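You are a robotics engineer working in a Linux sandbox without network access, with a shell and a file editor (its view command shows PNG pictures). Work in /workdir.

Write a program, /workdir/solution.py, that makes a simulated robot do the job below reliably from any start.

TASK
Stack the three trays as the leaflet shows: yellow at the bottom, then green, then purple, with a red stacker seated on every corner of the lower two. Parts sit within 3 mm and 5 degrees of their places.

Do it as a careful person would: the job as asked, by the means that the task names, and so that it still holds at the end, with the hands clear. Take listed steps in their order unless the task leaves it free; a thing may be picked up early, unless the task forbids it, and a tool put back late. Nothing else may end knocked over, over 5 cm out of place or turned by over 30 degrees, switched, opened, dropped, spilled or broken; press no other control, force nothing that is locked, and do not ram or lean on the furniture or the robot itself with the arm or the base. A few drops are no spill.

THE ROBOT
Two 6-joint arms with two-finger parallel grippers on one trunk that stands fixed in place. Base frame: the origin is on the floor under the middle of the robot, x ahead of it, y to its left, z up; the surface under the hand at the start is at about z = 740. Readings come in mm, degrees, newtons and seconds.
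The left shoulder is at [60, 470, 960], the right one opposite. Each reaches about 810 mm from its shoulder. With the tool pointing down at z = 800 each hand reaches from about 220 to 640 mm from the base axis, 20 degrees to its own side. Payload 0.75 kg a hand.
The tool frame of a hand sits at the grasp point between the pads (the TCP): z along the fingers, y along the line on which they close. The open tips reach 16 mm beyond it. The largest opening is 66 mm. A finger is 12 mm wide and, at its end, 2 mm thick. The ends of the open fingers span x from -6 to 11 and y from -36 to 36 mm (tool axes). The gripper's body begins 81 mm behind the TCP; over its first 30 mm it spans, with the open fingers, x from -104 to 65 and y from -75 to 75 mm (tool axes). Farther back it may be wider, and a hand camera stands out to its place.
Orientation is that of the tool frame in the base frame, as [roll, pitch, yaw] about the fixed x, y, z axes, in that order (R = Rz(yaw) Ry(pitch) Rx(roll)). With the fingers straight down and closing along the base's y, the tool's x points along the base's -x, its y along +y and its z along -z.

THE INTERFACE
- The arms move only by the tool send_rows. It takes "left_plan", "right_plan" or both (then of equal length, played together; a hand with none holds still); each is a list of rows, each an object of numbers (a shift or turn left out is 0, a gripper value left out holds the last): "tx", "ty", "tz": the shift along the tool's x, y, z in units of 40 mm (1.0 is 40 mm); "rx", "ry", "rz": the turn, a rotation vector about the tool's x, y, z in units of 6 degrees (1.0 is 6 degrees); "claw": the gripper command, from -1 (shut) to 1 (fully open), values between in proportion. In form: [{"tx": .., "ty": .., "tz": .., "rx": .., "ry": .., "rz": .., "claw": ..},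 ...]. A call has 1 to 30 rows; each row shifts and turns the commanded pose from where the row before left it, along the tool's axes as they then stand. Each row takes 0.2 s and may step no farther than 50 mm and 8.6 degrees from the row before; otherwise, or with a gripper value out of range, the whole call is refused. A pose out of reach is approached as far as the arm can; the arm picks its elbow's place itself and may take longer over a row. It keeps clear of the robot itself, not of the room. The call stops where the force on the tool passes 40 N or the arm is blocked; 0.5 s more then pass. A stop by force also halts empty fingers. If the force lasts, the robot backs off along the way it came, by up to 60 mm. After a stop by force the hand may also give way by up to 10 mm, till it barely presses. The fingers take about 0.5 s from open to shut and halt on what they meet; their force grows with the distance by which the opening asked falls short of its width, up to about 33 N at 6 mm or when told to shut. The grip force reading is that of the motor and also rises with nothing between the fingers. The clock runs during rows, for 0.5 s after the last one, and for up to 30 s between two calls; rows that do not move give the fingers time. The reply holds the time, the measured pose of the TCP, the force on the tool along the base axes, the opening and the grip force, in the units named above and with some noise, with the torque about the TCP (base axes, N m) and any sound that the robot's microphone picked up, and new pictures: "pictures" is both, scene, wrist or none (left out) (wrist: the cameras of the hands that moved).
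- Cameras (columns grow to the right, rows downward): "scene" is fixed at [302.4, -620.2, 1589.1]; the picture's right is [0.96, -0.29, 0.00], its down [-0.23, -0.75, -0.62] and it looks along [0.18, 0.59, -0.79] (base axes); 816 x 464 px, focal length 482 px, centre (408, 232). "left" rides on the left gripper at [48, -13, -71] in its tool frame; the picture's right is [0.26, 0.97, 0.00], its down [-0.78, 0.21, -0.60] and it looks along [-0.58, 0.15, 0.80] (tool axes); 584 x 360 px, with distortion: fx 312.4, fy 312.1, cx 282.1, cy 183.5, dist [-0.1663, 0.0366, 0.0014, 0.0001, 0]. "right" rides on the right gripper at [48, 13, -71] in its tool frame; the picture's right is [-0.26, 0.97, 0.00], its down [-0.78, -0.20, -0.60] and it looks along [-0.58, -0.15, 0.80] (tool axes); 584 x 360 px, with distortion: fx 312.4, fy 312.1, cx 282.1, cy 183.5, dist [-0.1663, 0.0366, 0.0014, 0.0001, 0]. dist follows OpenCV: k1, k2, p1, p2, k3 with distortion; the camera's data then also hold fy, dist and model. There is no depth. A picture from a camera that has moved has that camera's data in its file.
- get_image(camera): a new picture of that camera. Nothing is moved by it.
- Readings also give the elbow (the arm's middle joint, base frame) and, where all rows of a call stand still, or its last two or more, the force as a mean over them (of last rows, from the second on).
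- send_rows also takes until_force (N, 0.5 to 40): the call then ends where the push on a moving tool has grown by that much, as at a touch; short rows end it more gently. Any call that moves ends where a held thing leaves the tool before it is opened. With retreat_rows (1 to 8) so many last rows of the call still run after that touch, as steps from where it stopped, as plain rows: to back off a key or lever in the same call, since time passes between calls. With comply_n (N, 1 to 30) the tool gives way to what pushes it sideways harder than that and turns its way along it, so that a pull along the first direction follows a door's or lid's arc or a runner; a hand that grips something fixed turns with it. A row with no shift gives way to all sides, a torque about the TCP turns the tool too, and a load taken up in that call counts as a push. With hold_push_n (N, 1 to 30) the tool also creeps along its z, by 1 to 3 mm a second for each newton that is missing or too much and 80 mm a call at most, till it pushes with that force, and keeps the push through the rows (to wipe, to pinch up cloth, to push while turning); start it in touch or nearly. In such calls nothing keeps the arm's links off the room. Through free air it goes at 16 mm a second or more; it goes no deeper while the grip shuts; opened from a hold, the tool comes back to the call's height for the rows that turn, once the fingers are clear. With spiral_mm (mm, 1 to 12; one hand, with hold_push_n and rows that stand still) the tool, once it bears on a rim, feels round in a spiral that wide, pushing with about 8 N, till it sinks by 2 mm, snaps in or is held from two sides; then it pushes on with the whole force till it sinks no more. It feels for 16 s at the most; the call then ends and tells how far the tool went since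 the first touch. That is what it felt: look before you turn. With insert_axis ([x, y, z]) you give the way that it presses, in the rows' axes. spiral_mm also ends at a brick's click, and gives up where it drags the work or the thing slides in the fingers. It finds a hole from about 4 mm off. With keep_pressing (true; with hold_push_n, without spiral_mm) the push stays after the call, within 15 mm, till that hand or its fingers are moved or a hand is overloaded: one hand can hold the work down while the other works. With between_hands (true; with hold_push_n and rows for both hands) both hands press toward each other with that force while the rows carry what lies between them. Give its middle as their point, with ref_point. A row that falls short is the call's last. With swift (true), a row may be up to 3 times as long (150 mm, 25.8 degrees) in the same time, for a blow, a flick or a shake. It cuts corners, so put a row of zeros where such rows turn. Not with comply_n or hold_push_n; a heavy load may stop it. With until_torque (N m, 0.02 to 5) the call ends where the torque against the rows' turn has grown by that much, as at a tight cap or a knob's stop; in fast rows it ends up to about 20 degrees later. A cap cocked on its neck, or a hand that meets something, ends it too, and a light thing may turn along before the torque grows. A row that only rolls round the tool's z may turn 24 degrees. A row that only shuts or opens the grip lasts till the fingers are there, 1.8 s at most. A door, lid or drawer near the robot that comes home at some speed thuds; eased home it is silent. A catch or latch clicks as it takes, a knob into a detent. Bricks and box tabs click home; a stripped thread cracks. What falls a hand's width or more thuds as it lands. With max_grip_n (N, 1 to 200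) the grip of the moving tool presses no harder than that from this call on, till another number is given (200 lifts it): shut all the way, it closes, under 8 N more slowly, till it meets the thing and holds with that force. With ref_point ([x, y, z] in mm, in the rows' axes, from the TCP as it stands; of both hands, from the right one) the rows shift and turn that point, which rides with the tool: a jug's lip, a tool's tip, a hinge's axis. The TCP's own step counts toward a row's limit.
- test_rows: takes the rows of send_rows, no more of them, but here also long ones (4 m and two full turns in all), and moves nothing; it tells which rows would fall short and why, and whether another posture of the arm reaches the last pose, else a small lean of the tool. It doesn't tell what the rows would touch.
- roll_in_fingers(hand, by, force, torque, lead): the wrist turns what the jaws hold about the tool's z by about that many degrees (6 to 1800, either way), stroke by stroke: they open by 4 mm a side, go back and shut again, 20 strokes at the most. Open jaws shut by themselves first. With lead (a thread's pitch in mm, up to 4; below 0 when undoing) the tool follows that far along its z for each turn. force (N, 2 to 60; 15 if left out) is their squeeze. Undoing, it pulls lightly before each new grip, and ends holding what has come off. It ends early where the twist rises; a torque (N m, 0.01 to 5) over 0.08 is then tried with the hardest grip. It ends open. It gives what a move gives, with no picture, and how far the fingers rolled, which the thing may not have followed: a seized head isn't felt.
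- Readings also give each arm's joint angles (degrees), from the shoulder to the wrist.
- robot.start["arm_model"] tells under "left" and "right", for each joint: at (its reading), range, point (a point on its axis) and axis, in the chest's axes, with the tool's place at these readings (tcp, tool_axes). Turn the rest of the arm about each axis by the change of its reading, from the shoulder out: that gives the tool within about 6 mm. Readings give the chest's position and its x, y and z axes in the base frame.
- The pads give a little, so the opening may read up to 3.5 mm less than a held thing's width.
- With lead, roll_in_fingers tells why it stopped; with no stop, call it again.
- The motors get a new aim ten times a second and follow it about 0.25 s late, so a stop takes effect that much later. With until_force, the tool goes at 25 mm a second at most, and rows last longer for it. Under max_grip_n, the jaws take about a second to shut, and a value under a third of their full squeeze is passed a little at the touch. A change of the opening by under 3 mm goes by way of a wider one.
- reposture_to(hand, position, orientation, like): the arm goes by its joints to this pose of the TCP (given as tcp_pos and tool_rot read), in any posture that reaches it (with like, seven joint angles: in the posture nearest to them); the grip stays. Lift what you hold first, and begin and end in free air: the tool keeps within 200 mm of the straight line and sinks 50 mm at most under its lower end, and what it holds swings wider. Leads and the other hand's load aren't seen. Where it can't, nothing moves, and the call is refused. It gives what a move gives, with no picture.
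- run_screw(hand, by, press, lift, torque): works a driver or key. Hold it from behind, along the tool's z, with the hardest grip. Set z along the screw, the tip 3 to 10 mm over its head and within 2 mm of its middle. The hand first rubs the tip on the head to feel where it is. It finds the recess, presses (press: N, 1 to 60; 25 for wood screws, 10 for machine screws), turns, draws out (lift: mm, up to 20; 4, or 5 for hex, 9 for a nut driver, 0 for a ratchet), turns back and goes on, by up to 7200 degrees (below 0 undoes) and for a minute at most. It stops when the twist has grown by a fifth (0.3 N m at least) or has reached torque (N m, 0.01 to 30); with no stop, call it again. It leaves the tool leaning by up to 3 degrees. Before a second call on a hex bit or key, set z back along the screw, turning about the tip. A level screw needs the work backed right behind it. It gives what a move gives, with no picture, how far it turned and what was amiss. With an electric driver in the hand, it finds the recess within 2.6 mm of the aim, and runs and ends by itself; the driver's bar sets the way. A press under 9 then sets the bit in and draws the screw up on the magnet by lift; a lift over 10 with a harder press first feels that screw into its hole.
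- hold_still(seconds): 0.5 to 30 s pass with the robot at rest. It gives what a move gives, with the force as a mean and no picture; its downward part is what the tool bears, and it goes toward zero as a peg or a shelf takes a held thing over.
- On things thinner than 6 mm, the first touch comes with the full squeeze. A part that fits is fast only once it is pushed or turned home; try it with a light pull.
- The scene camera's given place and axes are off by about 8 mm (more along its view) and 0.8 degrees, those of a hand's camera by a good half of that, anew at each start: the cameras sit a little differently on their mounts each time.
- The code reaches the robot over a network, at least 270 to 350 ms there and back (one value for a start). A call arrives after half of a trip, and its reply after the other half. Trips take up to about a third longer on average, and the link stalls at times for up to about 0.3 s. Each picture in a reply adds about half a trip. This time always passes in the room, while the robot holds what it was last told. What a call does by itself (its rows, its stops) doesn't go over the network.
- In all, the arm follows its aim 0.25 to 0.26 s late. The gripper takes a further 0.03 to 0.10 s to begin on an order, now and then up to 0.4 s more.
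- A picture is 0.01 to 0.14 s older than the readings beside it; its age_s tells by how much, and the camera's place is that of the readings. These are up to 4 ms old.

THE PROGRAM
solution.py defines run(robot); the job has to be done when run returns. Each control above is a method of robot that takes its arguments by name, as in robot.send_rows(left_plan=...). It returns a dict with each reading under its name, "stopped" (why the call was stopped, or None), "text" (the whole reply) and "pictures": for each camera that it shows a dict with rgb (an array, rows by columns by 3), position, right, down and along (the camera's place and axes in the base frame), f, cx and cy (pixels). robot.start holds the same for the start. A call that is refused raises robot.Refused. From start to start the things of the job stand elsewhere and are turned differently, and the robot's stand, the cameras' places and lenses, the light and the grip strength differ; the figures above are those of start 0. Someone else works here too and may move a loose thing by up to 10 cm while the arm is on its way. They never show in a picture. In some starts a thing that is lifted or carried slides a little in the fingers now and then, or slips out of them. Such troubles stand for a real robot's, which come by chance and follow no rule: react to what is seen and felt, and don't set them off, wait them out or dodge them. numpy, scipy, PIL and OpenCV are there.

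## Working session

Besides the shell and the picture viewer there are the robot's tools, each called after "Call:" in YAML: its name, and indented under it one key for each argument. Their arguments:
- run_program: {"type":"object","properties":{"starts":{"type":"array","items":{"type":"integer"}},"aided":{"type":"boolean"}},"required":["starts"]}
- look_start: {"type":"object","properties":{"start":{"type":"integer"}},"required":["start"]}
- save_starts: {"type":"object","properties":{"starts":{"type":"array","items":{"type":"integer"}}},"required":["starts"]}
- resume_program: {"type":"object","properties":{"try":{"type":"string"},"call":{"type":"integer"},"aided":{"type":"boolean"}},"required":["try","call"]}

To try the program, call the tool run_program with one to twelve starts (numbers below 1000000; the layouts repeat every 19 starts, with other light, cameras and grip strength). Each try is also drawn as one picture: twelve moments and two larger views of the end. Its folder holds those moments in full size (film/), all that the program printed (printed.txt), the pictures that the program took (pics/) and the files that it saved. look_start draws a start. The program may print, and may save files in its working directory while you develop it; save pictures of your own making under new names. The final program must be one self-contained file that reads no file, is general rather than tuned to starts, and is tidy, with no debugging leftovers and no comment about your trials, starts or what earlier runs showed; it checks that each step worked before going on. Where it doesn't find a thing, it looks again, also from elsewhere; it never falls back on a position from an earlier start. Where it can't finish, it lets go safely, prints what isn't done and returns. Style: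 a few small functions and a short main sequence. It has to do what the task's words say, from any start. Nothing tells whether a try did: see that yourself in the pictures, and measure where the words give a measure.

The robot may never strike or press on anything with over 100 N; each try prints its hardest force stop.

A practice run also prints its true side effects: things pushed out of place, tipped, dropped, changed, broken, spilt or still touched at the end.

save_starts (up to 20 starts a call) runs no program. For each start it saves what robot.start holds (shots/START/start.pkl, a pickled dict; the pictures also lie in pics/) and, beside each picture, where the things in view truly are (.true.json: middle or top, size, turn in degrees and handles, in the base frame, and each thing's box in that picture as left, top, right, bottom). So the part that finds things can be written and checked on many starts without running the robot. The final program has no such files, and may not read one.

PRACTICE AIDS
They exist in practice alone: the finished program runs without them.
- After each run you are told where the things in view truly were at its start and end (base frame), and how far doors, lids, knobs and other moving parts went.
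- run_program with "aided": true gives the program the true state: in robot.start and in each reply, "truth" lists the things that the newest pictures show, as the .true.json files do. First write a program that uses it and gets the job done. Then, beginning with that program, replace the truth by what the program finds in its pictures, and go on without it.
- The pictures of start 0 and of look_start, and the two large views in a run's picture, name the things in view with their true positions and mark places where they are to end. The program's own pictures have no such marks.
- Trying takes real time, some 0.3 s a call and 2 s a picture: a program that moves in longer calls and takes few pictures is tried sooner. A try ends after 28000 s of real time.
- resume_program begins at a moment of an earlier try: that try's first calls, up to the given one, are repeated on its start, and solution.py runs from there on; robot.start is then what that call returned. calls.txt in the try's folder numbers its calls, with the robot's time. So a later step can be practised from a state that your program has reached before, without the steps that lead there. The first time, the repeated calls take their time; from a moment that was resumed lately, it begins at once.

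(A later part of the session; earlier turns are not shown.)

```bash
cd /workdir && wc -l src/* && cat src/a_geometry.py src/b_vision.py
```

```text
  144 src/a_geometry.py
  384 src/b_vision.py
  160 src/c_arm.py
  198 src/d_plan.py
  142 src/e_move.py
  208 src/f_job.py
 1236 total
"""Stack three trays (yellow, green, purple) with a red stacker on each corner of the lower two.

Poses are 4x4 matrices in mm and angles are degrees. A tray's frame lies in the middle of its
rim, x along its length. A stacker's frame lies in its middle, with its fence at -x and -y.
"""
from collections import namedtuple
from contextlib import suppress
from itertools import product

import cv2
import numpy as np
from numpy.linalg import inv, norm

TABLE_Z, MAT_Z, BOARD_Z = 740.0, 745.0, 755.0
MAT_SIZE = (270, 190)
TRAY_SIZE = (240, 150, 20)
RIM = (118.7, 73.7)             # half length and width of the rim's centre line
SEAT_INSET = 11.0               # from that line inward to the middle of a seated stacker
SEAT_RISE = 12.5                # from the rim up to the middle of a seated stacker
SLOT_DEPTH = 9.0
FENCE_HEIGHT = 11.0
TRAY_PITCH = 43.0               # from rim to rim in the stack
WORK_MIDDLE = (500, 0)          # of the space that both hands reach
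WIDE_OPEN = 66.0
COLOURS = ("yellow", "green", "purple")


class Setback(Exception):
    """A step did not go as planned: look again before going on."""


# ---------------------------------------------------------------- geometry

def turn(axis, angle):
    """Rotation about x (0), y (1) or z (2), as a pose; the angle may be an array."""
    a = np.radians(angle)
    i, j = (axis + 1) % 3, (axis + 2) % 3
    M = np.tile(np.eye(4), np.shape(a) + (1, 1))
    M[..., i, i] = M[..., j, j] = np.cos(a)
    M[..., j, i], M[..., i, j] = np.sin(a), -np.sin(a)
    return M


def shift(x=0.0, y=0.0, z=0.0):
    M = np.eye(4)
    M[:3, 3] = x, y, z
    return M


def twist(v):
    """Pose from a shift and a rotation vector."""
    M = shift(*v[:3])
    M[:3, :3] = cv2.Rodrigues(np.radians(np.array(v[3:], float)))[0]
    return M


def untwist(M):
    R = M[:3, :3]
    small = np.array([R[2, 1] - R[1, 2], R[0, 2] - R[2, 0], R[1, 0] - R[0, 1]]) / 2
    vector = small if np.trace(R) > 2.9999 else cv2.Rodrigues(R.copy())[0].ravel()
    return np.r_[M[:3, 3], np.degrees(vector)]


def nudged(M, v):
    """M shifted along the base axes and turned about its own origin."""
    N = twist(v) @ M
    N[:3, 3] = M[:3, 3] + v[:3]
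    return N


def gap(A, B):
    """The nudge that takes pose A to pose B."""
    return np.r_[B[:3, 3] - A[:3, 3], untwist(B @ inv(A))[3:]]


def apart(A, B):
    return norm(A[:3, 3] - B[:3, 3])


def act(M, points):
    return points @ np.swapaxes(M[..., :3, :3], -1, -2) + M[..., None, :3, 3]


def unit(v):
    return v / (norm(v, axis=-1, keepdims=True) + 1e-9)


def yaw_of(M):
    return np.degrees(np.arctan2(M[1, 0], M[0, 0]))


def tilt_of(M):
    return np.degrees(np.arccos(np.clip(M[2, 2], -1, 1)))


def facing(tray, like):
    """A tray is the same after half a turn: the one of its two frames that is nearer to like."""
    return tray if tray[:3, 0] @ like[:3, 0] >= 0 else tray @ turn(2, 180)


def jacobian(f, x, step=1e-2):
    here = f(x)
    return np.array([(f(x + d) - here) / step for d in np.eye(len(x)) * step]).T


# ---------------------------------------------------------------- kinematics

UPPER_ARM, FOREARM, HAND = (59.55, 300.0), 300.0, 199.75
JOINT_LOW = np.array([-100, -60, 26, -168, -98, -168])
JOINT_HIGH = np.array([100, 67, 165, 168, 118, 168])
DOWN = np.diag([-1.0, 1, -1, 1])


def forward(shoulder, q):
    """Tool pose for joint angles (any number of sets)."""
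    a, b, c, d, e, f = np.moveaxis(q, -1, 0)
    return (shift(*shoulder) @ turn(2, a) @ turn(1, b) @ shift(UPPER_ARM[0], 0, UPPER_ARM[1])
            @ turn(1, c - 90) @ shift(FOREARM) @ turn(0, d) @ turn(1, e) @ turn(0, f)
            @ shift(HAND) @ turn(1, 90))


def inverse(shoulder, M):
    """Both wrist postures (first axis) that reach the tool poses M; nan where out of reach."""
    x, y, z = np.moveaxis(M[..., :3, 3] - HAND * M[..., :3, 2] - shoulder, -1, 0)
    upper, d = np.hypot(*UPPER_ARM), np.sqrt(x * x + y * y + z * z)
    d = np.where(d < upper + FOREARM, d, np.nan)
    slope = np.arctan2(np.hypot(x, y), z)
    raised = np.arccos((upper ** 2 + d * d - FOREARM ** 2) / (2 * upper * d))
    dropped = np.arccos((FOREARM ** 2 + d * d - upper ** 2) / (2 * FOREARM * d))
    a = np.degrees(np.arctan2(y, x))
    b = np.degrees(slope - raised - np.arctan2(*UPPER_ARM))
    c = np.degrees(slope + dropped) - b
    W = turn(1, 90 - b - c) @ turn(2, -a) @ M @ turn(1, -90)
    wrists = [np.degrees([np.arctan2(s * W[..., 1, 0], -s * W[..., 2, 0]),
                          s * np.arccos(np.clip(W[..., 0, 0], -1, 1)),
                          np.arctan2(s * W[..., 0, 1], s * W[..., 0, 2])]) for s in (1, -1)]
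    return np.array([np.stack([a, b, c, *wrist], -1) for wrist in wrists])


def tool_reading(reply, side):
    roll, pitch, yaw = reply[side + "_tool_rot"]
    return shift(*reply[side + "_tcp_pos"]) @ turn(2, yaw) @ turn(1, pitch) @ turn(0, roll)


# ---------------------------------------------------------------- pictures

FINGER = np.array([(x, y, z) for xs, ys, z in (((-3, 8), (0, 2), 16), ((-25, 22), (4, 28), -40),
                                               ((-30, 24), (8, 45), -55), ((-30, 20), (20, 70), -75))
                   for x in xs for y in ys])


def sample(image, pixels, outside=0):
    flat = np.clip(pixels, -99, 9999).astype("f4").reshape(-1, pixels.shape[-2], 2)
    values = cv2.remap(image.astype("f4", copy=False), flat, None, cv2.INTER_LINEAR,
                       borderValue=outside)
    return values.reshape(pixels.shape[:-1] + image.shape[2:])


def grown(mask, by):
    return cv2.dilate(mask.astype("u1"), np.ones((2 * by + 1,) * 2, "u1")) > 0


def colour_masks(rgb):
    smooth = cv2.GaussianBlur(rgb.astype("f4"), (0, 0), 1.0)
    hue, sat, value = cv2.split(cv2.cvtColor(smooth, cv2.COLOR_RGB2HSV))
    hue = (hue + 90) % 360 - 90

    def band(low, high, least_sat, least_value):
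        return (hue > low) & (hue < high) & (sat > least_sat) & (value > least_value)

    black = ((value < 100) & (value * sat < 22)) | (value < 30)
    return {"yellow": band(36, 60, 0.38, 70) & (hue + 40 * sat > 59),
            "green": band(60, 98, 0.28, 35), "purple": band(-55, -6, 0.27, 28),
            "red": band(-6, 17, 0.45, 30), "mat": band(105, 175, 0.14, 35),
            "black": grown(~grown(~black, 2), 2)}


class View:
    """A picture from a hand camera, with the arm's readings at that moment."""

    def __init__(self, arm, picture):
        self.arm, self.joints, self.reading = arm, arm.joints, arm.reading
        self.rgb = picture["rgb"]
        self.lens = [picture[k] for k in ("f", "fy", "cx", "cy")] + list(picture["dist"][:4])
        self.mask = colour_masks(self.rgb)
        self.camera = self.camera_with(arm.errors)
        left, right = (self.outline(act(arm.pose, (FINGER + [0, arm.width / 2, 0]) * [1, k, 1])) for k in (1, -1))
        self.blind = grown(self.mask["black"] & grown(left | right, 3), 2)
        if arm.load:
            self.blind &= ~grown(self.mask["red"], 5)
        self.blind[:3] = self.blind[-3:] = self.blind[:, :3] = self.blind[:, -3:] = True

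    def camera_with(self, errors):
        """The camera's pose, given the errors of the six joints and of the camera's mount."""
        tool = self.arm.corrected(self.joints, self.reading, errors[:6])
        return tool @ self.arm.mount @ twist(errors[6:])

    def project(self, points):
        fx, fy, cx, cy, k1, k2, p1, p2 = self.lens
        X = (points - self.camera[:3, 3]) @ self.camera[:3, :3]
        x, y = np.moveaxis(X[..., :2] / np.maximum(X[..., 2:], 1), -1, 0)
        r = np.minimum(x * x + y * y, 2.5)
        k = 1 + k1 * r + k2 * r * r
        return np.stack([fx * (x * k + 2 * p1 * x * y + p2 * (r + 2 * x * x)) + cx,
                         fy * (y * k + 2 * p2 * x * y + p1 * (r + 2 * y * y)) + cy], -1)

    def outline(self, points):
        """Mask of the convex body with these points."""
        hull = cv2.convexHull(np.clip(self.project(points), -4000, 4000).astype("i4"))
        return cv2.fillConvexPoly(np.zeros(self.rgb.shape[:2], "u1"), hull, 1) > 0

    def across(self, points, directions):
        """For points on edges: pixel, direction across the edge as seen, pixel step for 1 mm."""
        normals = unit(np.cross(points - self.camera[:3, 3], directions))
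        pixels = self.project(points)
        return pixels, normals, self.project(points + normals) - pixels


def peak_offset(left, middle, right):
    return np.clip(0.5 * (left - right) / np.minimum(left - 2 * middle + right, -1e-6), -1, 1)


# ---------------------------------------------------------------- seeing trays and the mat

CELL = 4
PLAN_GRID = np.moveaxis(np.mgrid[160:880:CELL, -680:680:CELL, 0:1], 0, -1)[:, :, 0].astype("f4")
RIM_CORNERS = np.array([(x * RIM[0], y * RIM[1], -0.4)
                        for x, y in ((1, 1), (-1, 1), (-1, -1), (1, -1))])
TrayFit = namedtuple("TrayFit", "pose information sides support")


def plan_map(view, colour, z, unknown=()):
    """The plane at height z from above: 1 where it shows the colour, -1 where not, 0 if unseen."""
    image = np.where(view.mask[colour], 1, -1) * ~view.blind
    for other in unknown:
        image[grown(view.mask[other], 6) & (image < 0)] = 0
    return sample(image, view.project(PLAN_GRID + [0, 0, z]))


def best_rectangle(plan, size, z, step=4):
    """Pose of the rectangle that covers most of a plan map, and the share it finds filled."""
    count, labels, stats, _ = cv2.connectedComponentsWithStats((plan > 0.2).astype("u1"))
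    if count < 2:
        return None, 0.0
    left, top, width, height, _ = stats[1 + stats[1:, 4].argmax()]
    window = np.s_[max(top - 40, 0):top + height + 40, max(left - 40, 0):left + width + 40]
    x, y = np.mgrid[-42:43, -42:43] * CELL
    found = []
    for yaw in range(0, 180, step):
        c, s = turn(2, yaw)[:2, 0]
        inside = np.minimum(size[0] / 2 - abs(c * x + s * y), size[1] / 2 - abs(c * y - s * x))
        kernel = np.clip(inside / CELL + 0.5, 0, 1).astype("f4")
        filled = cv2.filter2D(plan[window], -1, kernel / kernel.sum(),
                              borderType=cv2.BORDER_CONSTANT)
        place = PLAN_GRID[window].reshape(-1, 3)[filled.argmax()]
        found.append((shift(*place[:2], z) @ turn(2, yaw), filled.max()))
    return max(found, key=lambda item: item[1])


def trace_rim(view, white, hidden, a, b, reach):
    """Find the bright rim within reach (mm) of the line a-b.

    Gives rows of (point, normal, offset, pixels per mm) and the number of points in view."""
    t = np.arange(6, norm(b - a) - 6, 1.6) / norm(b - a)
    points = a + (b - a) * t[:, None]
    pixels, normals, steps = view.across(points, b - a)
    scale = np.clip(norm(steps, axis=1), 0.2, 20)
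    offsets = np.linspace(-reach, reach, 49)
    strip = pixels[:, None] + offsets[:, None] * steps[:, None]
    flank = (np.hypot(2.2 / scale, 2.3)[:, None] * steps)[:, None]
    middle, left, right = (cv2.GaussianBlur(sample(white, strip + k * flank), (15, 1), 12 / reach) for k in (0, -1, 1))
    shown = sum(sample(hidden, strip + k * flank, 1) for k in (0, -0.6, 0.6)) == 0
    ridge = (middle - (left + right) / 2 - abs(left - right) / 4) * shown
    ends, each = np.arange(4, 45, 2), np.arange(len(t))
    lines = np.rint(ends[:, None, None] * (1 - t) + ends[:, None] * t).astype(int).reshape(-1, len(t))
    line = lines[np.clip(ridge, 0, 0.5)[each, lines].sum(1).argmax()]
    near = line[:, None] + np.arange(-3, 4)
    top = near[each, ridge[each[:, None], near].argmax(1)]
    below, at, above = (ridge[each, top + k] for k in (-1, 0, 1))
    good = (at > 0.07) & (at >= below) & (at >= above) & (below != 0) & (above != 0)
    offset = offsets[top] + peak_offset(below, at, above) * reach / 24
    in_view = shown[each, line].sum()
    return np.c_[points, normals, offset, scale][good & (good.sum() > 0.4 * in_view)], in_view


def edge_rows(points, normals, centre):
    """How far edge points move along their normals when their body is nudged."""
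    return np.concatenate([normals, np.radians(np.cross(points - centre, normals))], -1)


def fit_tray(view, guess, reaches=(14, 6, 4), doubt=(10, 10, 10, 4, 4, 4)):
    """Refine a tray's pose on its rim; doubt says how far the guess may be off."""
    white = np.log(cv2.GaussianBlur(view.rgb.astype("f4"), (0, 0), 0.8).min(2) + 15)
    hidden = (view.blind | grown(~grown(~view.mask["red"], 3), 5)).astype("f4")
    pose, prior = guess, np.diag(1 / np.square(doubt, dtype=float))
    for reach in reaches:
        corners = act(pose, RIM_CORNERS)
        traces = [trace_rim(view, white, hidden, corners[i - 1], corners[i], reach) for i in range(4)]
        marks = np.vstack([found for found, _ in traces])
        rows, offsets = edge_rows(marks[:, :3], marks[:, 3:6], pose[:3, 3]), marks[:, 6]
        step = np.zeros(6)
        for width in (reach, reach / 2, reach / 4, reach / 8):
            weights = 0.6 / (1 + 1 / marks[:, 7] ** 2) / (1 + ((offsets - rows @ step) / width) ** 2)
            information = rows.T * weights @ rows
            step = np.linalg.solve(information + prior,
                                   rows.T * weights @ offsets + prior @ gap(pose, guess))
        pose = nudged(pose, step)
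    agreeing = (abs(offsets - rows @ step) < 0.9).sum()
    return TrayFit(pose, information, sum(len(found) > 7 for found, _ in traces),
                   agreeing / max(sum(count for _, count in traces), 30))


def find_tray(view, colour, heights):
    """Search one view for a tray whose rim is near one of the heights."""
    fits = []
    for z in heights if view.mask[colour].sum() > 3000 else ():
        pose, filled = best_rectangle(plan_map(view, colour, z - 6), (232, 142), z)
        if filled > 0.45:
            fits.append(fit_tray(view, pose, (18, 10, 5, 4)))
    fits = [fit for fit in fits if fit.sides >= 3 and fit.support > 0.7]
    return max(fits, key=lambda fit: fit.sides + fit.support, default=None)


def find_mat(views):
    plan = sum(plan_map(view, "mat", MAT_Z, ("yellow", "red")) for view in views)
    pose, filled = best_rectangle(np.clip(plan, -0.5, 1), MAT_SIZE, MAT_Z, step=2)
    return pose if filled > 0.05 else None


def calibrate(arms, sightings):
    """Find the joint and camera errors with which all sightings of each tray agree.

    A sighting is (view, colour, fit). Gives the misfit of each, in standard deviations."""
    first = {}
    for _, colour, fit in sightings:
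        first.setdefault(colour, shift(*fit.pose[:2, 3], MAT_Z + TRAY_SIZE[2]) @ turn(2, yaw_of(fit.pose)))
    doubt = np.array(([1.5] * 3 + [2.5] * 3 + [4] * 3 + [0.25] * 3) * 2
                     + [99, 99, 1, 0.5, 0.5, 99] + [99, 99, 30, 9, 9, 99] * 2)
    terms = []
    for view, colour, fit in sightings:
        spread = inv(fit.information + 1e-4 * np.eye(6)) + np.diag([0.4] * 3 + [0.15] * 3) ** 2
        terms.append((view, colour, inv(view.camera) @ facing(fit.pose, first[colour]),
                      inv(np.linalg.cholesky(spread))))

    def misfits(x):
        errors, moves = dict(zip(arms, x[:24].reshape(2, 12))), dict(zip(COLOURS, x[24:].reshape(3, 6)))
        return np.concatenate([scale @ gap(view.camera_with(errors[view.arm]) @ seen,
                                           nudged(first[colour], moves[colour]))
                               for view, colour, seen, scale in terms])

    x = np.zeros(len(doubt))
    for width in (999, 30, 8, 4, 3):
        rows, off = jacobian(misfits, x), misfits(x)
        weights = np.repeat(1 / (1 + (norm(off.reshape(-1, 6), axis=1) / width) ** 2), 6)
        x -= np.linalg.solve(rows.T * weights @ rows + np.diag(doubt ** -2.0),
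                             rows.T * weights @ off + x / doubt ** 2)
    for arm, errors in zip(arms, x[:24].reshape(2, 12)):
        arm.errors = errors
    return norm(misfits(x).reshape(-1, 6), axis=1)


# ---------------------------------------------------------------- seeing stackers

# Section through a stacker: fence, deck, inner block, slot and outer wall.
SECTION = [(-17, -21.5), (-17, 21.2), (-13.3, 16), (-13.3, 10.5), (17, 10.5), (17, -20.8),
           (-8.4, -20.8), (-8.4, -12.5), (-13.3, -12.5), (-14.2, -21.5)]
STACKER_BLOCKS = np.array([[(-17, -17, -12.5), (17, 17, 10.5)], [(-8.4, -8.4, -20.8), (17, 17, 0)],
                           [(-17, -17, -21.5), (-13.6, 17, 16)], [(-17, -17, -21.5), (17, -13.6, 16)],
                           [(-17, -17, 0), (-16.3, 17, 21.2)], [(-17, -17, 0), (17, -16.3, 21.2)],
                           [(-17, -17, 0), (-15.1, 17, 18.6)], [(-17, -17, 0), (17, -15.1, 18.6)]], "f4")
RESTING_FACES = np.array([np.eye(4), turn(0, 90), turn(0, -90), turn(1, 90), turn(1, -90), turn(0, 180)])
CUBE_TURNS = np.array([shift(z=-5) @ face @ turn(2, yaw) @ shift(z=5)
                       for face in RESTING_FACES for yaw in (0, 90, 180, 270)])
StackerFit = namedtuple("StackerFit", "pose score support lead")


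def stacker_edges(spacing=4.5):
    """Points along all edges of a stacker, and the edges' directions."""
    lines = set()
    for (u, z), (v, w) in zip(SECTION, SECTION[1:]):
        lines |= {((u, 17, z), (v, 17, w)), ((17, u, z), (17, v, w))}
    for u, z in SECTION:
        if u < 17 and z != -12.5:
            lines |= {((u, u, z), (u, 17, z)), ((u, u, z), (17, u, z))}
    points, directions = [], []
    for a, b in np.array(sorted(lines)):
        count = max(1, round(norm(b - a) / spacing))
        points += [a + (b - a) * (i + 0.5) / count for i in range(count)]
        directions += [unit(b - a)] * count
    return np.array(points), np.array(directions)


EDGE_POINTS, EDGE_DIRECTIONS = stacker_edges()


def first_hit(eyes, points):
    """How far (mm) before the points the lines of sight enter a stacker; -inf for a miss."""
    rays = unit(points - eyes).astype("f4") + 1e-7
    a, b = ((STACKER_BLOCKS[:, k].T[..., None, None] - np.moveaxis(points, -1, 0)[:, None].astype("f4"))
            / np.moveaxis(rays, -1, 0)[:, None] for k in (0, 1))
    enter, leave = np.minimum(a, b).max(0), np.maximum(a, b).min(0)
    return np.where(enter < leave, -enter, -np.inf).max(0)


def edge_kinds(view, poses):
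    """Which edge points show in the view, and on which side (if any) the outline has its red."""
    eyes = act(inv(poses), view.camera[None, :3, 3])
    normals = unit(np.cross(EDGE_POINTS - eyes, EDGE_DIRECTIONS))
    one, other = (first_hit(eyes, EDGE_POINTS + k * normals) for k in (0.9, -0.9))
    side = np.isfinite(one).astype(int) - np.isfinite(other)
    return first_hit(eyes, EDGE_POINTS + 0 * normals) < 1.5, side


def red_edges(view):
    """Image of the gradients of redness (outlines), of shade within red (creases), and of sight."""
    r, g, _ = cv2.split(cv2.GaussianBlur(view.rgb.astype("f4"), (0, 0), 0.8))
    red, redness = view.mask["red"], r - 1.4 * g
    near = np.ones((7, 7), "u1")
    contrast = cv2.dilate(redness, near) - cv2.erode(redness, near) + 8
    layers = []
    for image, gain in ((redness, 4 * (grown(red, 3) & grown(~red, 3)) / contrast),
                        (np.log(r + g + 20), 14 * ~grown(~red, 2))):
        layers += [cv2.Sobel(image, -1, i, 1 - i) / 8 * gain * ~view.blind for i in (1, 0)]
    return np.dstack(layers).astype("f4")


def match_edges(view, edges, poses, kinds, reach):
    """Match each pose's edge points within reach (mm): rows, offsets, strengths, scales, sight."""
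    shown, side = kinds
    points = act(poses, EDGE_POINTS)
    pixels, normals, steps = view.across(points, EDGE_DIRECTIONS @ poses[:, :3, :3].swapaxes(1, 2))
    offsets = np.linspace(-reach, reach, 13)
    strip = sample(edges, pixels[..., None, :] + offsets[:, None] * steps[..., None, :])
    x, y = np.moveaxis(unit(steps)[..., None, :].astype("f4"), -1, 0)
    crease = abs(strip[..., 2] * x + strip[..., 3] * y) - abs(strip[..., 2] * y - strip[..., 3] * x)
    outline = (side[..., None] * (strip[..., 0] * x + strip[..., 1] * y)
               - abs(strip[..., 0] * y - strip[..., 1] * x))
    answer = np.maximum(outline, 0) + np.tanh(np.maximum(crease, 0)) * np.where(side, 0.4, 1)[..., None]
    top = 1 + (answer * (1 - 0.6 * (offsets / reach) ** 2))[..., 1:-1].argmax(-1)[..., None]
    below, at, above = (np.take_along_axis(answer, top + k, -1)[..., 0] for k in (-1, 0, 1))
    offset = offsets[top[..., 0]] + peak_offset(below, at, above) * reach / 6
    shown = shown & (sample(view.blind, pixels, 1) == 0)
    return (edge_rows(points, normals, poses[:, None, :3, 3]), offset,
            np.clip(at * 2.2 - 0.2, 0, 1) * shown, np.clip(norm(steps, axis=-1), 0.3, 3), shown)


def fit_stackers(views, guesses, reaches, doubt=(8, 8, 8, 15, 15, 15), frame=np.eye(4)):
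    """Refine many guesses of one stacker's pose on the edges in the views; best fit first.

    doubt says how far the guesses may be off, along and about the axes of the frame."""
    edges, poses = [red_edges(view) for view in views], np.array(guesses)
    axes = np.kron(np.eye(2), frame[:3, :3]) / doubt
    prior, moved = axes @ axes.T, np.zeros((len(poses), 6))
    for turn_number, reach in enumerate(reaches):
        if turn_number % 2 == 0:
            kinds = [edge_kinds(view, poses) for view in views]
        matches = [match_edges(*each, poses, kind, reach) for *each, kind in zip(views, edges, kinds)]
        rows, offsets, strength, scale, shown = (np.concatenate(part, 1) for part in zip(*matches))
        left = offsets
        for width in (reach / 2, reach / 4):
            weighted = rows.swapaxes(1, 2) * (strength * scale ** 2 / (1 + (left / width) ** 2))[:, None]
            steps = np.linalg.solve(weighted @ rows + prior,
                                    weighted @ offsets[..., None] - prior @ moved[..., None])
            left = offsets - (rows @ steps)[..., 0]
        moved += steps[..., 0]
        poses = np.array([nudged(pose, step) for pose, step in zip(poses, steps[..., 0])])
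    outline = np.concatenate([side != 0 for _, side in kinds], 1) & shown
    agreeing = strength * np.exp(-0.5 * left ** 2 / (0.12 + 0.3 / scale ** 2))
    scores = ((agreeing - 0.25 * shown - 0.45 * outline) * scale).sum(1)
    supports = (agreeing * outline).sum(1) / np.maximum(outline.sum(1), 12)
    return [StackerFit(poses[i], scores[i], supports[i], 0.0) for i in np.argsort(-scores)]


def identify_stacker(views, pose):
    """Tell which way round a roughly known block lies; lead is the margin to the next best way."""
    best, *others = fit_stackers(views, pose @ CUBE_TURNS, (6, 4, 3, 2))
    rivals = [fit.score for fit in others if norm(gap(fit.pose, best.pose)[3:]) > 40]
    return best._replace(lead=best.score - max(rivals))


def locate_stacker(views, point):
    """The full pose of the stacker whose block lies near the point."""
    leans = [np.eye(4)] + [turn(2, a) @ turn(0, 26) @ turn(2, -a) for a in range(0, 360, 60)]
    guesses = [shift(*point) @ lean @ turn(2, yaw + 90 * i) @ shift(z=5)
               for lean in leans for i, yaw in enumerate(range(0, 90, 18))]
    rough = fit_stackers(views, guesses, (10, 7, 5, 3))[0]
    return identify_stacker(views, identify_stacker(views, rough.pose).pose)


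def best_views(views, point, count=4):
    """The views that show most of a stacker at the point."""
    ball = point + 15 * np.array(list(product((-1, 0, 1), repeat=3)))
    worth = [sample(view.mask["red"], view.project(ball)).mean() ** 2
             / norm(point - view.camera[:3, 3]) for view in views]
    return [views[i] for i in np.argsort(worth)[::-1][:count] if worth[i] > 0.3 * max(worth)]


def red_votes(view, points):
    """For each point: up to 1 if a red block could be centred there, -1 if not, 0 if unseen."""
    depth = cv2.distanceTransform((view.mask["red"] | view.blind).astype("u1"), cv2.DIST_L2, 3)
    pixels = view.project(points)
    radius = sample(depth, pixels, 999) * norm(points - view.camera[:3, 3], axis=-1) / view.lens[0]
    vote = np.clip(radius / 9 - 1, -1, 1)
    return np.minimum(vote, sample(view.mask["red"], pixels))


def find_stackers(views):
    """All stackers that the views agree on."""
    views = [view for view in views if view.mask["red"].sum() > 200]
    places = [np.zeros((0, 3))]
    for z in np.arange(TABLE_Z + 17, TABLE_Z + 110, 7.5):
        plane = PLAN_GRID + [0, 0, z]
        places.append(plane[sum((red_votes(view, plane) for view in views), 0 * plane[..., 0]) > 0.8])
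    places, found = np.vstack(places)[:30000], []
    votes = np.array([red_votes(view, places) for view in views] if len(places) else [[0]])
    for _ in range(14):
        if votes.sum(0).max() <= 0.8:
            break
        point = places[votes.sum(0).argmax()]
        fit = locate_stacker(best_views(views, point), point)
        votes[:, norm(places - point, axis=1) < 26] = 0
        if fit.support > 0.45 and all(apart(fit.pose, other.pose) > 28 for other in found):
            found.append(fit)
            for view, vote in zip(views, votes):
                vote[sample(view.outline(act(fit.pose, 1.1 * EDGE_POINTS)), view.project(places)) > 0] = 0
    return found
```

```bash
cd /workdir && cat src/c_arm.py src/d_plan.py
```

```text
# ---------------------------------------------------------------- driving an arm

ROUGH = np.array([2.0, 2.0, 2.5, 2.0, 2.0, 2.0])      # tolerances on a pose's shift and turn
FINE = np.array([0.8, 0.8, 1.8, 1.5, 1.5, 1.2])
FLAT = np.array([1.1, 1.1, 2.0, 0.7, 0.9, 0.5])


def friction(q, laden):
    """How far the command must lead each joint to move it backward, and forward."""
    heights = (forward((0, 0, 0), q + np.eye(7, 6)) @ shift(-12, 0, -110))[:, 2, 3]
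    weight = (heights[:6] - heights[6]) * (1.3 if laden else 1)
    sag = weight * [0, 0.155, 0.08, 0.33, 0.33, 0]
    stick = [0.14, 0.72, 0.42, 0.2, 0.24, 0.25] + abs(weight) * [0, 0.052, 0, 0, 0, 0]
    return sag - stick, sag + stick


def strides(poses, mm, degrees):
    """The lengths of the steps between poses, in units of the given shift or turn."""
    steps = np.array([gap(A, B) for A, B in zip(poses, poses[1:])])
    return np.maximum(norm(steps[:, :3], axis=1) / mm, norm(steps[:, 3:], axis=1) / degrees)


class Arm:
    """An arm with soft joints. joints and reading are as read; q and pose are corrected."""

    def __init__(self, robot, side):
        start, picture = robot.start, robot.start["pictures"][side]
        self.robot, self.side, self.sign = robot, side, 1 if side == "left" else -1
        self.mirror = np.array([-self.sign, 1, 1, -self.sign, 1, -self.sign])
        self.shoulder = np.round(start["chest position"]) + start["arm_model"][side]["point"][1]
        self.errors, self.load, self.grip = np.zeros(12), None, np.eye(4)
        self.note(start)
        camera = shift(*picture["position"])
        camera[:3, :3] = np.c_[picture["right"], picture["down"], picture["along"]]
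        self.mount = twist(untwist(inv(self.reading) @ camera))
        self.anchor()

    @property
    def q(self):
        return self.joints + self.errors[:6]

    @property
    def pose(self):
        return self.corrected(self.joints, self.reading, self.errors[:6])

    @property
    def held(self):
        """The pose of the load, or of the tool if the hand is empty."""
        return self.pose @ self.grip

    @property
    def has_tray(self):
        return self.load is not None and self.load.shape is TRAY

    def corrected(self, joints, reading, offsets):
        return forward(self.shoulder, joints + offsets) @ inv(forward(self.shoulder, joints)) @ reading

    def note(self, reply):
        self.joints = np.delete(reply[self.side + "_joint angles"], 2) * self.mirror
        self.reading = tool_reading(reply, self.side)
        self.width = reply[self.side + "_gripper_width"]

    def anchor(self):
        """Rows are relative to the commanded pose, so set that to a known one: the present."""
        self.aim = self.joints
        M = forward(self.shoulder, self.aim)
        angles = np.degrees([np.arctan2(M[2, 1], M[2, 2]), -np.arcsin(M[2, 0])]).tolist() + [yaw_of(M)]
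        with suppress(self.robot.Refused):
            self.note(self.robot.reposture_to(hand=self.side, position=M[:3, 3].tolist(), orientation=angles,
                                              like=np.insert(self.aim * self.mirror, 2, 0).tolist()))

    def view(self):
        return View(self, self.send([{"tz": 0}], pictures="wrist")["pictures"][self.side])

    def send(self, rows, **options):
        for first in range(0, len(rows), 30):
            reply = self.robot.send_rows(**{self.side + "_plan": rows[first:first + 30]}, **options)
            self.note(reply)
            if reply["stopped"] or "out of reach" in reply["text"]:
                self.anchor()
                raise Setback(f"the {self.side} arm stopped: {reply['stopped'] or 'out of reach'}")
        return reply

    def fingers(self, opening):
        self.send([{"claw": 2 * opening / WIDE_OPEN - 1}])

    def play(self, aims, opening=None):
        """Command these joint angles one after the other, as rows of allowed length."""
        path = [self.aim]
        for aim in aims:
            count = int(strides(forward(self.shoulder, np.array([path[-1], aim])), 48, 8.3)[0]) + 1
            path += list(np.linspace(path[-1], aim, count + 1)[1:])
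        self.aim, poses = path[-1], forward(self.shoulder, np.array(path))
        steps = [untwist(inv(A) @ B) / [40, 40, 40, 6, 6, 6] for A, B in zip(poses, poses[1:])]
        rows = [dict(zip(("tx", "ty", "tz", "rx", "ry", "rz"), step.tolist())) for step in steps]
        if opening:
            rows[0]["claw"] = 2 * opening / WIDE_OPEN - 1
        self.send(rows)

    def follow(self, path, opening=None):
        """Pass through the joint angles, leading each joint by its friction."""
        lead, aims = self.aim - self.joints, []
        for before, q in zip([self.q, *path], path):
            way = np.sign(q - before) * (abs(q - before) > 0.02)
            short = np.where(way < 0, *friction(q, self.has_tray)) - lead
            lead += short * np.where(way * short > 0, 1, np.minimum(abs(q - before) / 10, 1))
            aims.append(q - self.errors[:6] + lead)
        self.play(aims, opening)

    def glide(self, path, mm, degrees, **options):
        """Follow a finely drawn path at so much a row, starting and ending at half that pace."""
        way = np.r_[0, np.cumsum(strides(forward(self.shoulder, path), mm, degrees) + 1e-6)]
        marks = np.cumsum([0.5] + [1] * int(way[-1]) + [0.5])
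        self.follow(np.array([np.interp(marks / marks[-1], way / way[-1], q) for q in path.T]).T, **options)

    def joints_for(self, poses, like):
        """For each tool pose the joint angles nearest to like."""
        options = like + (inverse(self.shoulder, poses) - like + 180) % 360 - 180
        if np.isnan(options).any():
            raise Setback(f"a pose is out of the {self.side} arm's reach")
        return options[abs(options - like).sum(-1).argmin(0), np.arange(len(poses))]

    def line(self, goal, mm=15, **options):
        """Move the load (or the empty tool) straight to the goal."""
        here = self.held
        poses = np.array([nudged(here, share * gap(here, goal)) for share in np.linspace(0, 1, 9)])
        path = self.joints_for(poses @ inv(self.grip), self.q)
        self.glide(path - path[0] + self.q, mm, 4, **options)

    def joint_change(self, nudge, tolerance):
        """How the joints give the load a nudge: without the sticky shoulder and elbow if that will do."""
        here = forward(self.shoulder, self.q) @ self.grip
        effect = jacobian(lambda q: gap(here, forward(self.shoulder, q) @ self.grip) / tolerance, self.q)
        for free in ([1, 0, 0, 1, 1, 1], [1, 1, 0, 1, 1, 1], [1] * 6):
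            rows = effect * free
            change = np.linalg.solve(rows.T @ rows + 0.03 * np.eye(6), rows.T @ (nudge / tolerance))
            if abs(nudge / tolerance - rows @ change).max() < 0.6:
                break
        return change

    def step(self, goal, tolerance):
        """One small move of the load (or the empty tool) toward the goal."""
        change = self.joint_change(gap(self.held, goal) * [0.7, 0.7, 1, 0.8, 0.8, 0.8], tolerance)
        backward, onward = np.array(friction(self.q, self.has_tray)) - (self.aim - self.joints)
        slack = np.maximum(onward - 0.3, 0) * (change > 0.1) + np.minimum(backward + 0.3, 0) * (change < -0.1)
        self.play([self.aim + change + slack * [0, 1, 1, 0, 0, 0]])

    def stir(self, radius, press):
        """Move the load once round a small level circle while aiming so much lower."""
        circle = [radius * turn(2, angle)[:2, 0] for angle in range(0, 361, 40)] + [(0, 0)]
        self.play([self.aim + self.joint_change(np.array([x, y, -press, 0, 0, 0]), FINE) for x, y in circle])

    def settle(self, goal, tolerance, tries=5):
        """Step till the readings show the load (or the empty tool) at the goal."""
        for _ in range(tries):
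            if (abs(gap(self.held, goal)) < tolerance).all():
                return
            self.step(goal, tolerance)


# ---------------------------------------------------------------- things and the room they take

Shape = namedtuple("Shape", "middle half balls grasps grasp_costs opening widths")
BACK_OFF, LIFT, ASIDE = 65, 45, 30


def pinch(lean, depth):
    """The tool leaning about its closing line, with the fingertips so deep beyond the origin."""
    return turn(1, lean) @ DOWN @ shift(-2.5, 0, depth - 16)


def stacker_shape():
    sides = [(turn(2, yaw), 0) for yaw in (0, 90, 180, 270)] + [(turn(0, 90), 4), (turn(0, -90), 4)]
    grasps, costs = zip(*[(side @ pinch(lean, depth), cost + extra) for side, cost in sides
                          for lean in np.arange(-180, 180, 11.25) for depth, extra in ((8, 0), (0, 0.6))])
    balls = np.array(list(product((-7, 7), (-7, 7), (-11, 11), [13])))
    return Shape(np.eye(4), (17, 17, 21.5), balls, np.array(grasps), np.array(costs), 50, (27, 48))


def tray_shape():
    walls = [(turn(2, yaw) @ shift(y=RIM[yaw % 180 == 0]), 5 * (yaw % 180 > 0)) for yaw in (0, 90, 180, 270)]
    grasps, costs = zip(*[(wall @ turn(2, flip) @ shift(z=abs(lean) / 12 - 10) @ pinch(lean, 0), cost)
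                          for wall, cost in walls for flip in (0, 180) for lean in range(-40, 41, 8)])
    balls = np.array(list(product(np.linspace(-110, 110, 11), np.linspace(-65, 65, 7), [-10], [10])))
    return Shape(shift(z=-10), np.divide(TRAY_SIZE, 2), balls, np.array(grasps), np.array(costs), 12, (1.2, 8))


STACKER, TRAY = stacker_shape(), tray_shape()
SEATS = [shift(x * (RIM[0] - SEAT_INSET), y * (RIM[1] - SEAT_INSET), SEAT_RISE) @ turn(2, yaw)
         for x, y, yaw in ((-1, -1, 0), (1, -1, 90), (1, 1, 180), (-1, 1, 270))]


class Thing:
    def __init__(self, name, shape, pose):
        self.name, self.shape, self.pose, self.home = name, shape, pose, pose


class Cell:
    """What is known of the table. level counts the trays that are in place on the yellow one."""

    def __init__(self, robot):
        self.left, self.right = self.arms = Arm(robot, "left"), Arm(robot, "right")
        self.mat, self.trays, self.loose = None, {}, []
        self.level, self.seated, self.known = 0, set(), False

    @property
    def top(self):
        return self.trays[COLOURS[self.level]]

    def other(self, arm):
        return self.right if arm is self.left else self.left

    def things(self, but=None):
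        """Boxes (pose, half size) around the trays and stackers."""
        return ([(thing.pose @ thing.shape.middle, thing.shape.half)
                 for thing in [*self.trays.values(), *self.loose] if thing is not but]
                + [(self.top.pose @ SEATS[corner], STACKER.half) for corner in self.seated])

    def fixtures(self):
        """Boxes for the table with its boards, the robot's trunk and the leaflet behind the mat."""
        x, y = self.mat[:2, 3] if self.mat is not None else WORK_MIDDLE
        return [(shift(z=BOARD_Z - 506), (2000, 2000, 500)), (np.eye(4), (200, 700, 845)),
                (shift(x + 165, y, TABLE_Z) @ turn(1, 25) @ shift(100, 0, 160), (100, 260, 170))]


def hand_balls(opening):
    """Balls (x, y, z, radius) that fill the fingers, the gripper's body, its cameras and the wrist."""
    finger = [(-1, 15, 1.5), (7, 15, 1.5), (-3, 8, 2.5), (8, 8, 2.5), (-4, 0, 4), (8, 0, 4), (-6, -10, 7),
              (8, -10, 7), (-9, -25, 12), (8, -25, 12), (-13, -46, 18), (13, -46, 18)]
    return np.array([(x, side * (opening / 2 + 0.9 * r), z, r) for x, z, r in finger for side in (-1, 1)]
                    + list(product((-9, 12), (-60, -30, 0, 30, 60), [-94], [26]))
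                    + list(product([51], (-14, 14), [-80], [22]))
                    + list(product((-98, -72), (-10, 10), (-114, -128), [29]))
                    + list(product([-7], [0], (-145, -200), [42])))


def hand_boxes(arm):
    return [(arm.pose @ shift(z=-32), (25, 55, 48)), (arm.pose @ shift(-24, 0, -150), (90, 75, 80))]


def clearance(poses, balls, boxes):
    """For each pose of a body of balls, its least distance from the boxes."""
    points, least = act(poses, balls[:, :3]).astype("f4"), np.full(len(poses), 99.0)
    for pose, half in boxes:
        beyond = abs(act(inv(pose).astype("f4"), points)) - np.array(half, "f4")
        least = np.minimum(least, (norm(np.maximum(beyond, 0), axis=-1) - balls[:, 3]).min(-1))
    return least


# ---------------------------------------------------------------- planning

Move = namedtuple("Move", "arm thing grasp place final")
MOVE_COST = 4.0


def hovering(tools, rise, aside):
    """The tool poses raised, and drawn aside so that the camera sees past the fingers."""
    tools = shift(z=rise) @ tools
    tools[..., :2, 3] -= aside * unit(tools[..., :2, 0])
    return tools


def strain(arm, q):
    """The cost of being near the joints' limits or a straight wrist; inf beyond them."""
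    q = q - arm.errors[:6]
    room = np.concatenate([np.minimum(q - JOINT_LOW, JOINT_HIGH - q), abs(q[..., 4:5]) - 10], -1)
    cost = (np.clip(1 - room / [10, 10, 10, 20, 12, 20, 20], 0, 1) ** 2).sum(-1)
    return np.where((room > 0).all(-1), 5 * cost + (q[..., 3] / 130) ** 2 + (q[..., 5] / 220) ** 2, np.inf)


def tool_costs(arm, tools, opening, boxes, aside=0):
    """How awkward it is to come to each tool pose and to leave it, and the joint angles there."""
    costs, joints = np.full(tools.shape[:-2], np.inf), np.zeros(tools.shape[:-2] + (6,))
    steep = tools[..., 2, 2] < -0.5
    tools = tools[steep]
    q = inverse(arm.shoulder, np.array([tools, tools @ shift(z=-BACK_OFF), hovering(tools, LIFT, aside)]))
    effort = np.where(np.ptp(q, axis=1).max(-1) < 50, strain(arm, q).max(1), np.inf)
    joints[steep], effort = q[effort.argmin(0), 0, np.arange(len(tools))], effort.min(0)
    reached = np.isfinite(effort)
    room = clearance(tools[reached], hand_balls(opening), boxes)
    effort[reached] += np.where(room > -1, 3 * np.clip(1 - room / 5, 0, 2) ** 2, np.inf)
    costs[steep] = effort + 20 * (1 + tools[:, 2, 2]) ** 2
    return costs, joints


def free_places(cell, thing, places):
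    return places[clearance(places, thing.shape.balls, cell.things(but=thing)) > 6]


def plan_move(cell, things, goals, rests):
    """The first move of the cheapest way to bring one of the things to a goal.

    On the way it may be set down at the rests, to be gripped anew or by the other hand."""
    shape = things[0].shape

    def costs(poses, but, aside=0):
        tools, boxes = poses[:, None] @ shape.grasps, cell.fixtures() + cell.things(but)
        return np.stack([tool_costs(arm, tools, shape.opening, boxes, aside)[0] for arm in cell.arms], 1)

    def nearest(poses):
        return min(things, key=lambda thing: norm(poses[:, :3, 3] - thing.pose[:3, 3], axis=1).min())

    rests = free_places(cell, nearest(rests), rests)
    at_goal, at_rest = costs(goals, nearest(goals), ASIDE * (shape is STACKER)), costs(rests, nearest(rests))
    if shape is STACKER:
        cameras = np.stack([goals[:, None] @ shape.grasps @ arm.mount for arm in cell.arms], 1)
        at_goal += 10 * (1 + cameras[..., 2, 2])
    onward = np.full(len(rests), np.inf)
    for _ in range(4):
        by_place = np.concatenate([at_goal, at_rest + onward[:, None, None]]) + shape.grasp_costs
        onward = MOVE_COST + (1.2 * at_rest + by_place.min(0)).min((1, 2))
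    options = []
    for thing in things:
        skews = np.array([0, -15, 15, -30, 30] if shape is STACKER else [0])
        starts = np.array([nudged(thing.pose, [0, 0, 0, 0, 0, skew]) for skew in skews])
        total = costs(starts, thing) + by_place.min(0) + abs(skews)[:, None, None] / 6
        start, arm, grasp = np.unravel_index(total.argmin(), total.shape)
        place = by_place[:, arm, grasp].argmin()
        options.append((total.min() - 2 * (tilt_of(thing.pose) > 60),
                        Move(cell.arms[arm], thing, inv(thing.pose) @ starts[start] @ shape.grasps[grasp],
                             np.concatenate([goals, rests])[place], place < len(goals))))
    cost, move = min(options, key=lambda option: option[0])
    if np.isinf(cost):
        raise Setback(f"found no way to move the {things[0].name}")
    return move


def stack_site(cell):
    """Where the yellow tray should stand: on the mat, drawn in so that the hands reach its corners."""
    x, y = cell.mat[:2, 3]
    yaw = np.clip(yaw_of(cell.mat) % 180, 86, 94)
    return (shift(x - np.clip(0.5 * (x - 470), 0, 45), y - np.clip(y, -25, 25), MAT_Z + TRAY_SIZE[2])
            @ turn(2, yaw))


def well_sited(cell):
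    """Whether the yellow tray stands flat, near its site, with its corners no harder to reach."""
    site, pose = stack_site(cell), cell.trays["yellow"].pose
    here, there = (max(min(apart(tray @ seat, shift(*arm.shoulder)) for arm in cell.arms) for seat in SEATS)
                   for tray in (pose, site))
    off = gap(facing(pose, site), site)
    return here < max(there + 10, 655) and norm(off[:3]) < 40 and abs(off[5]) < 12 and tilt_of(pose) < 2


def stacker_rests(cell):
    """Poses for a stacker on the bare table in front of the mat."""
    x, y = stack_site(cell)[:2, 3]
    return np.array([shift(x - 140, y + aside, TABLE_Z + abs(face[2, :3]) @ STACKER.half) @ turn(2, yaw) @ face
                     for aside in (-60, 0, 60) for yaw in range(0, 360, 20) for face in RESTING_FACES[:5]])


def tray_rests(cell, tray):
    """Level poses for a tray, on the mat for the yellow one and where they were found for the others."""
    spots = ([stack_site(cell)[:3, 3], cell.mat[:3, 3] + [0, 0, TRAY_SIZE[2]]] if tray is cell.trays["yellow"]
             else [np.r_[tray.home[:2, 3] + [x, y], BOARD_Z + TRAY_SIZE[2]] for x in (0, -25, 25) for y in (0, -25, 25)])
    return np.array([shift(*spot) @ turn(2, yaw_of(tray.home) + yaw) for spot in spots for yaw in range(0, 360, 10)])
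```

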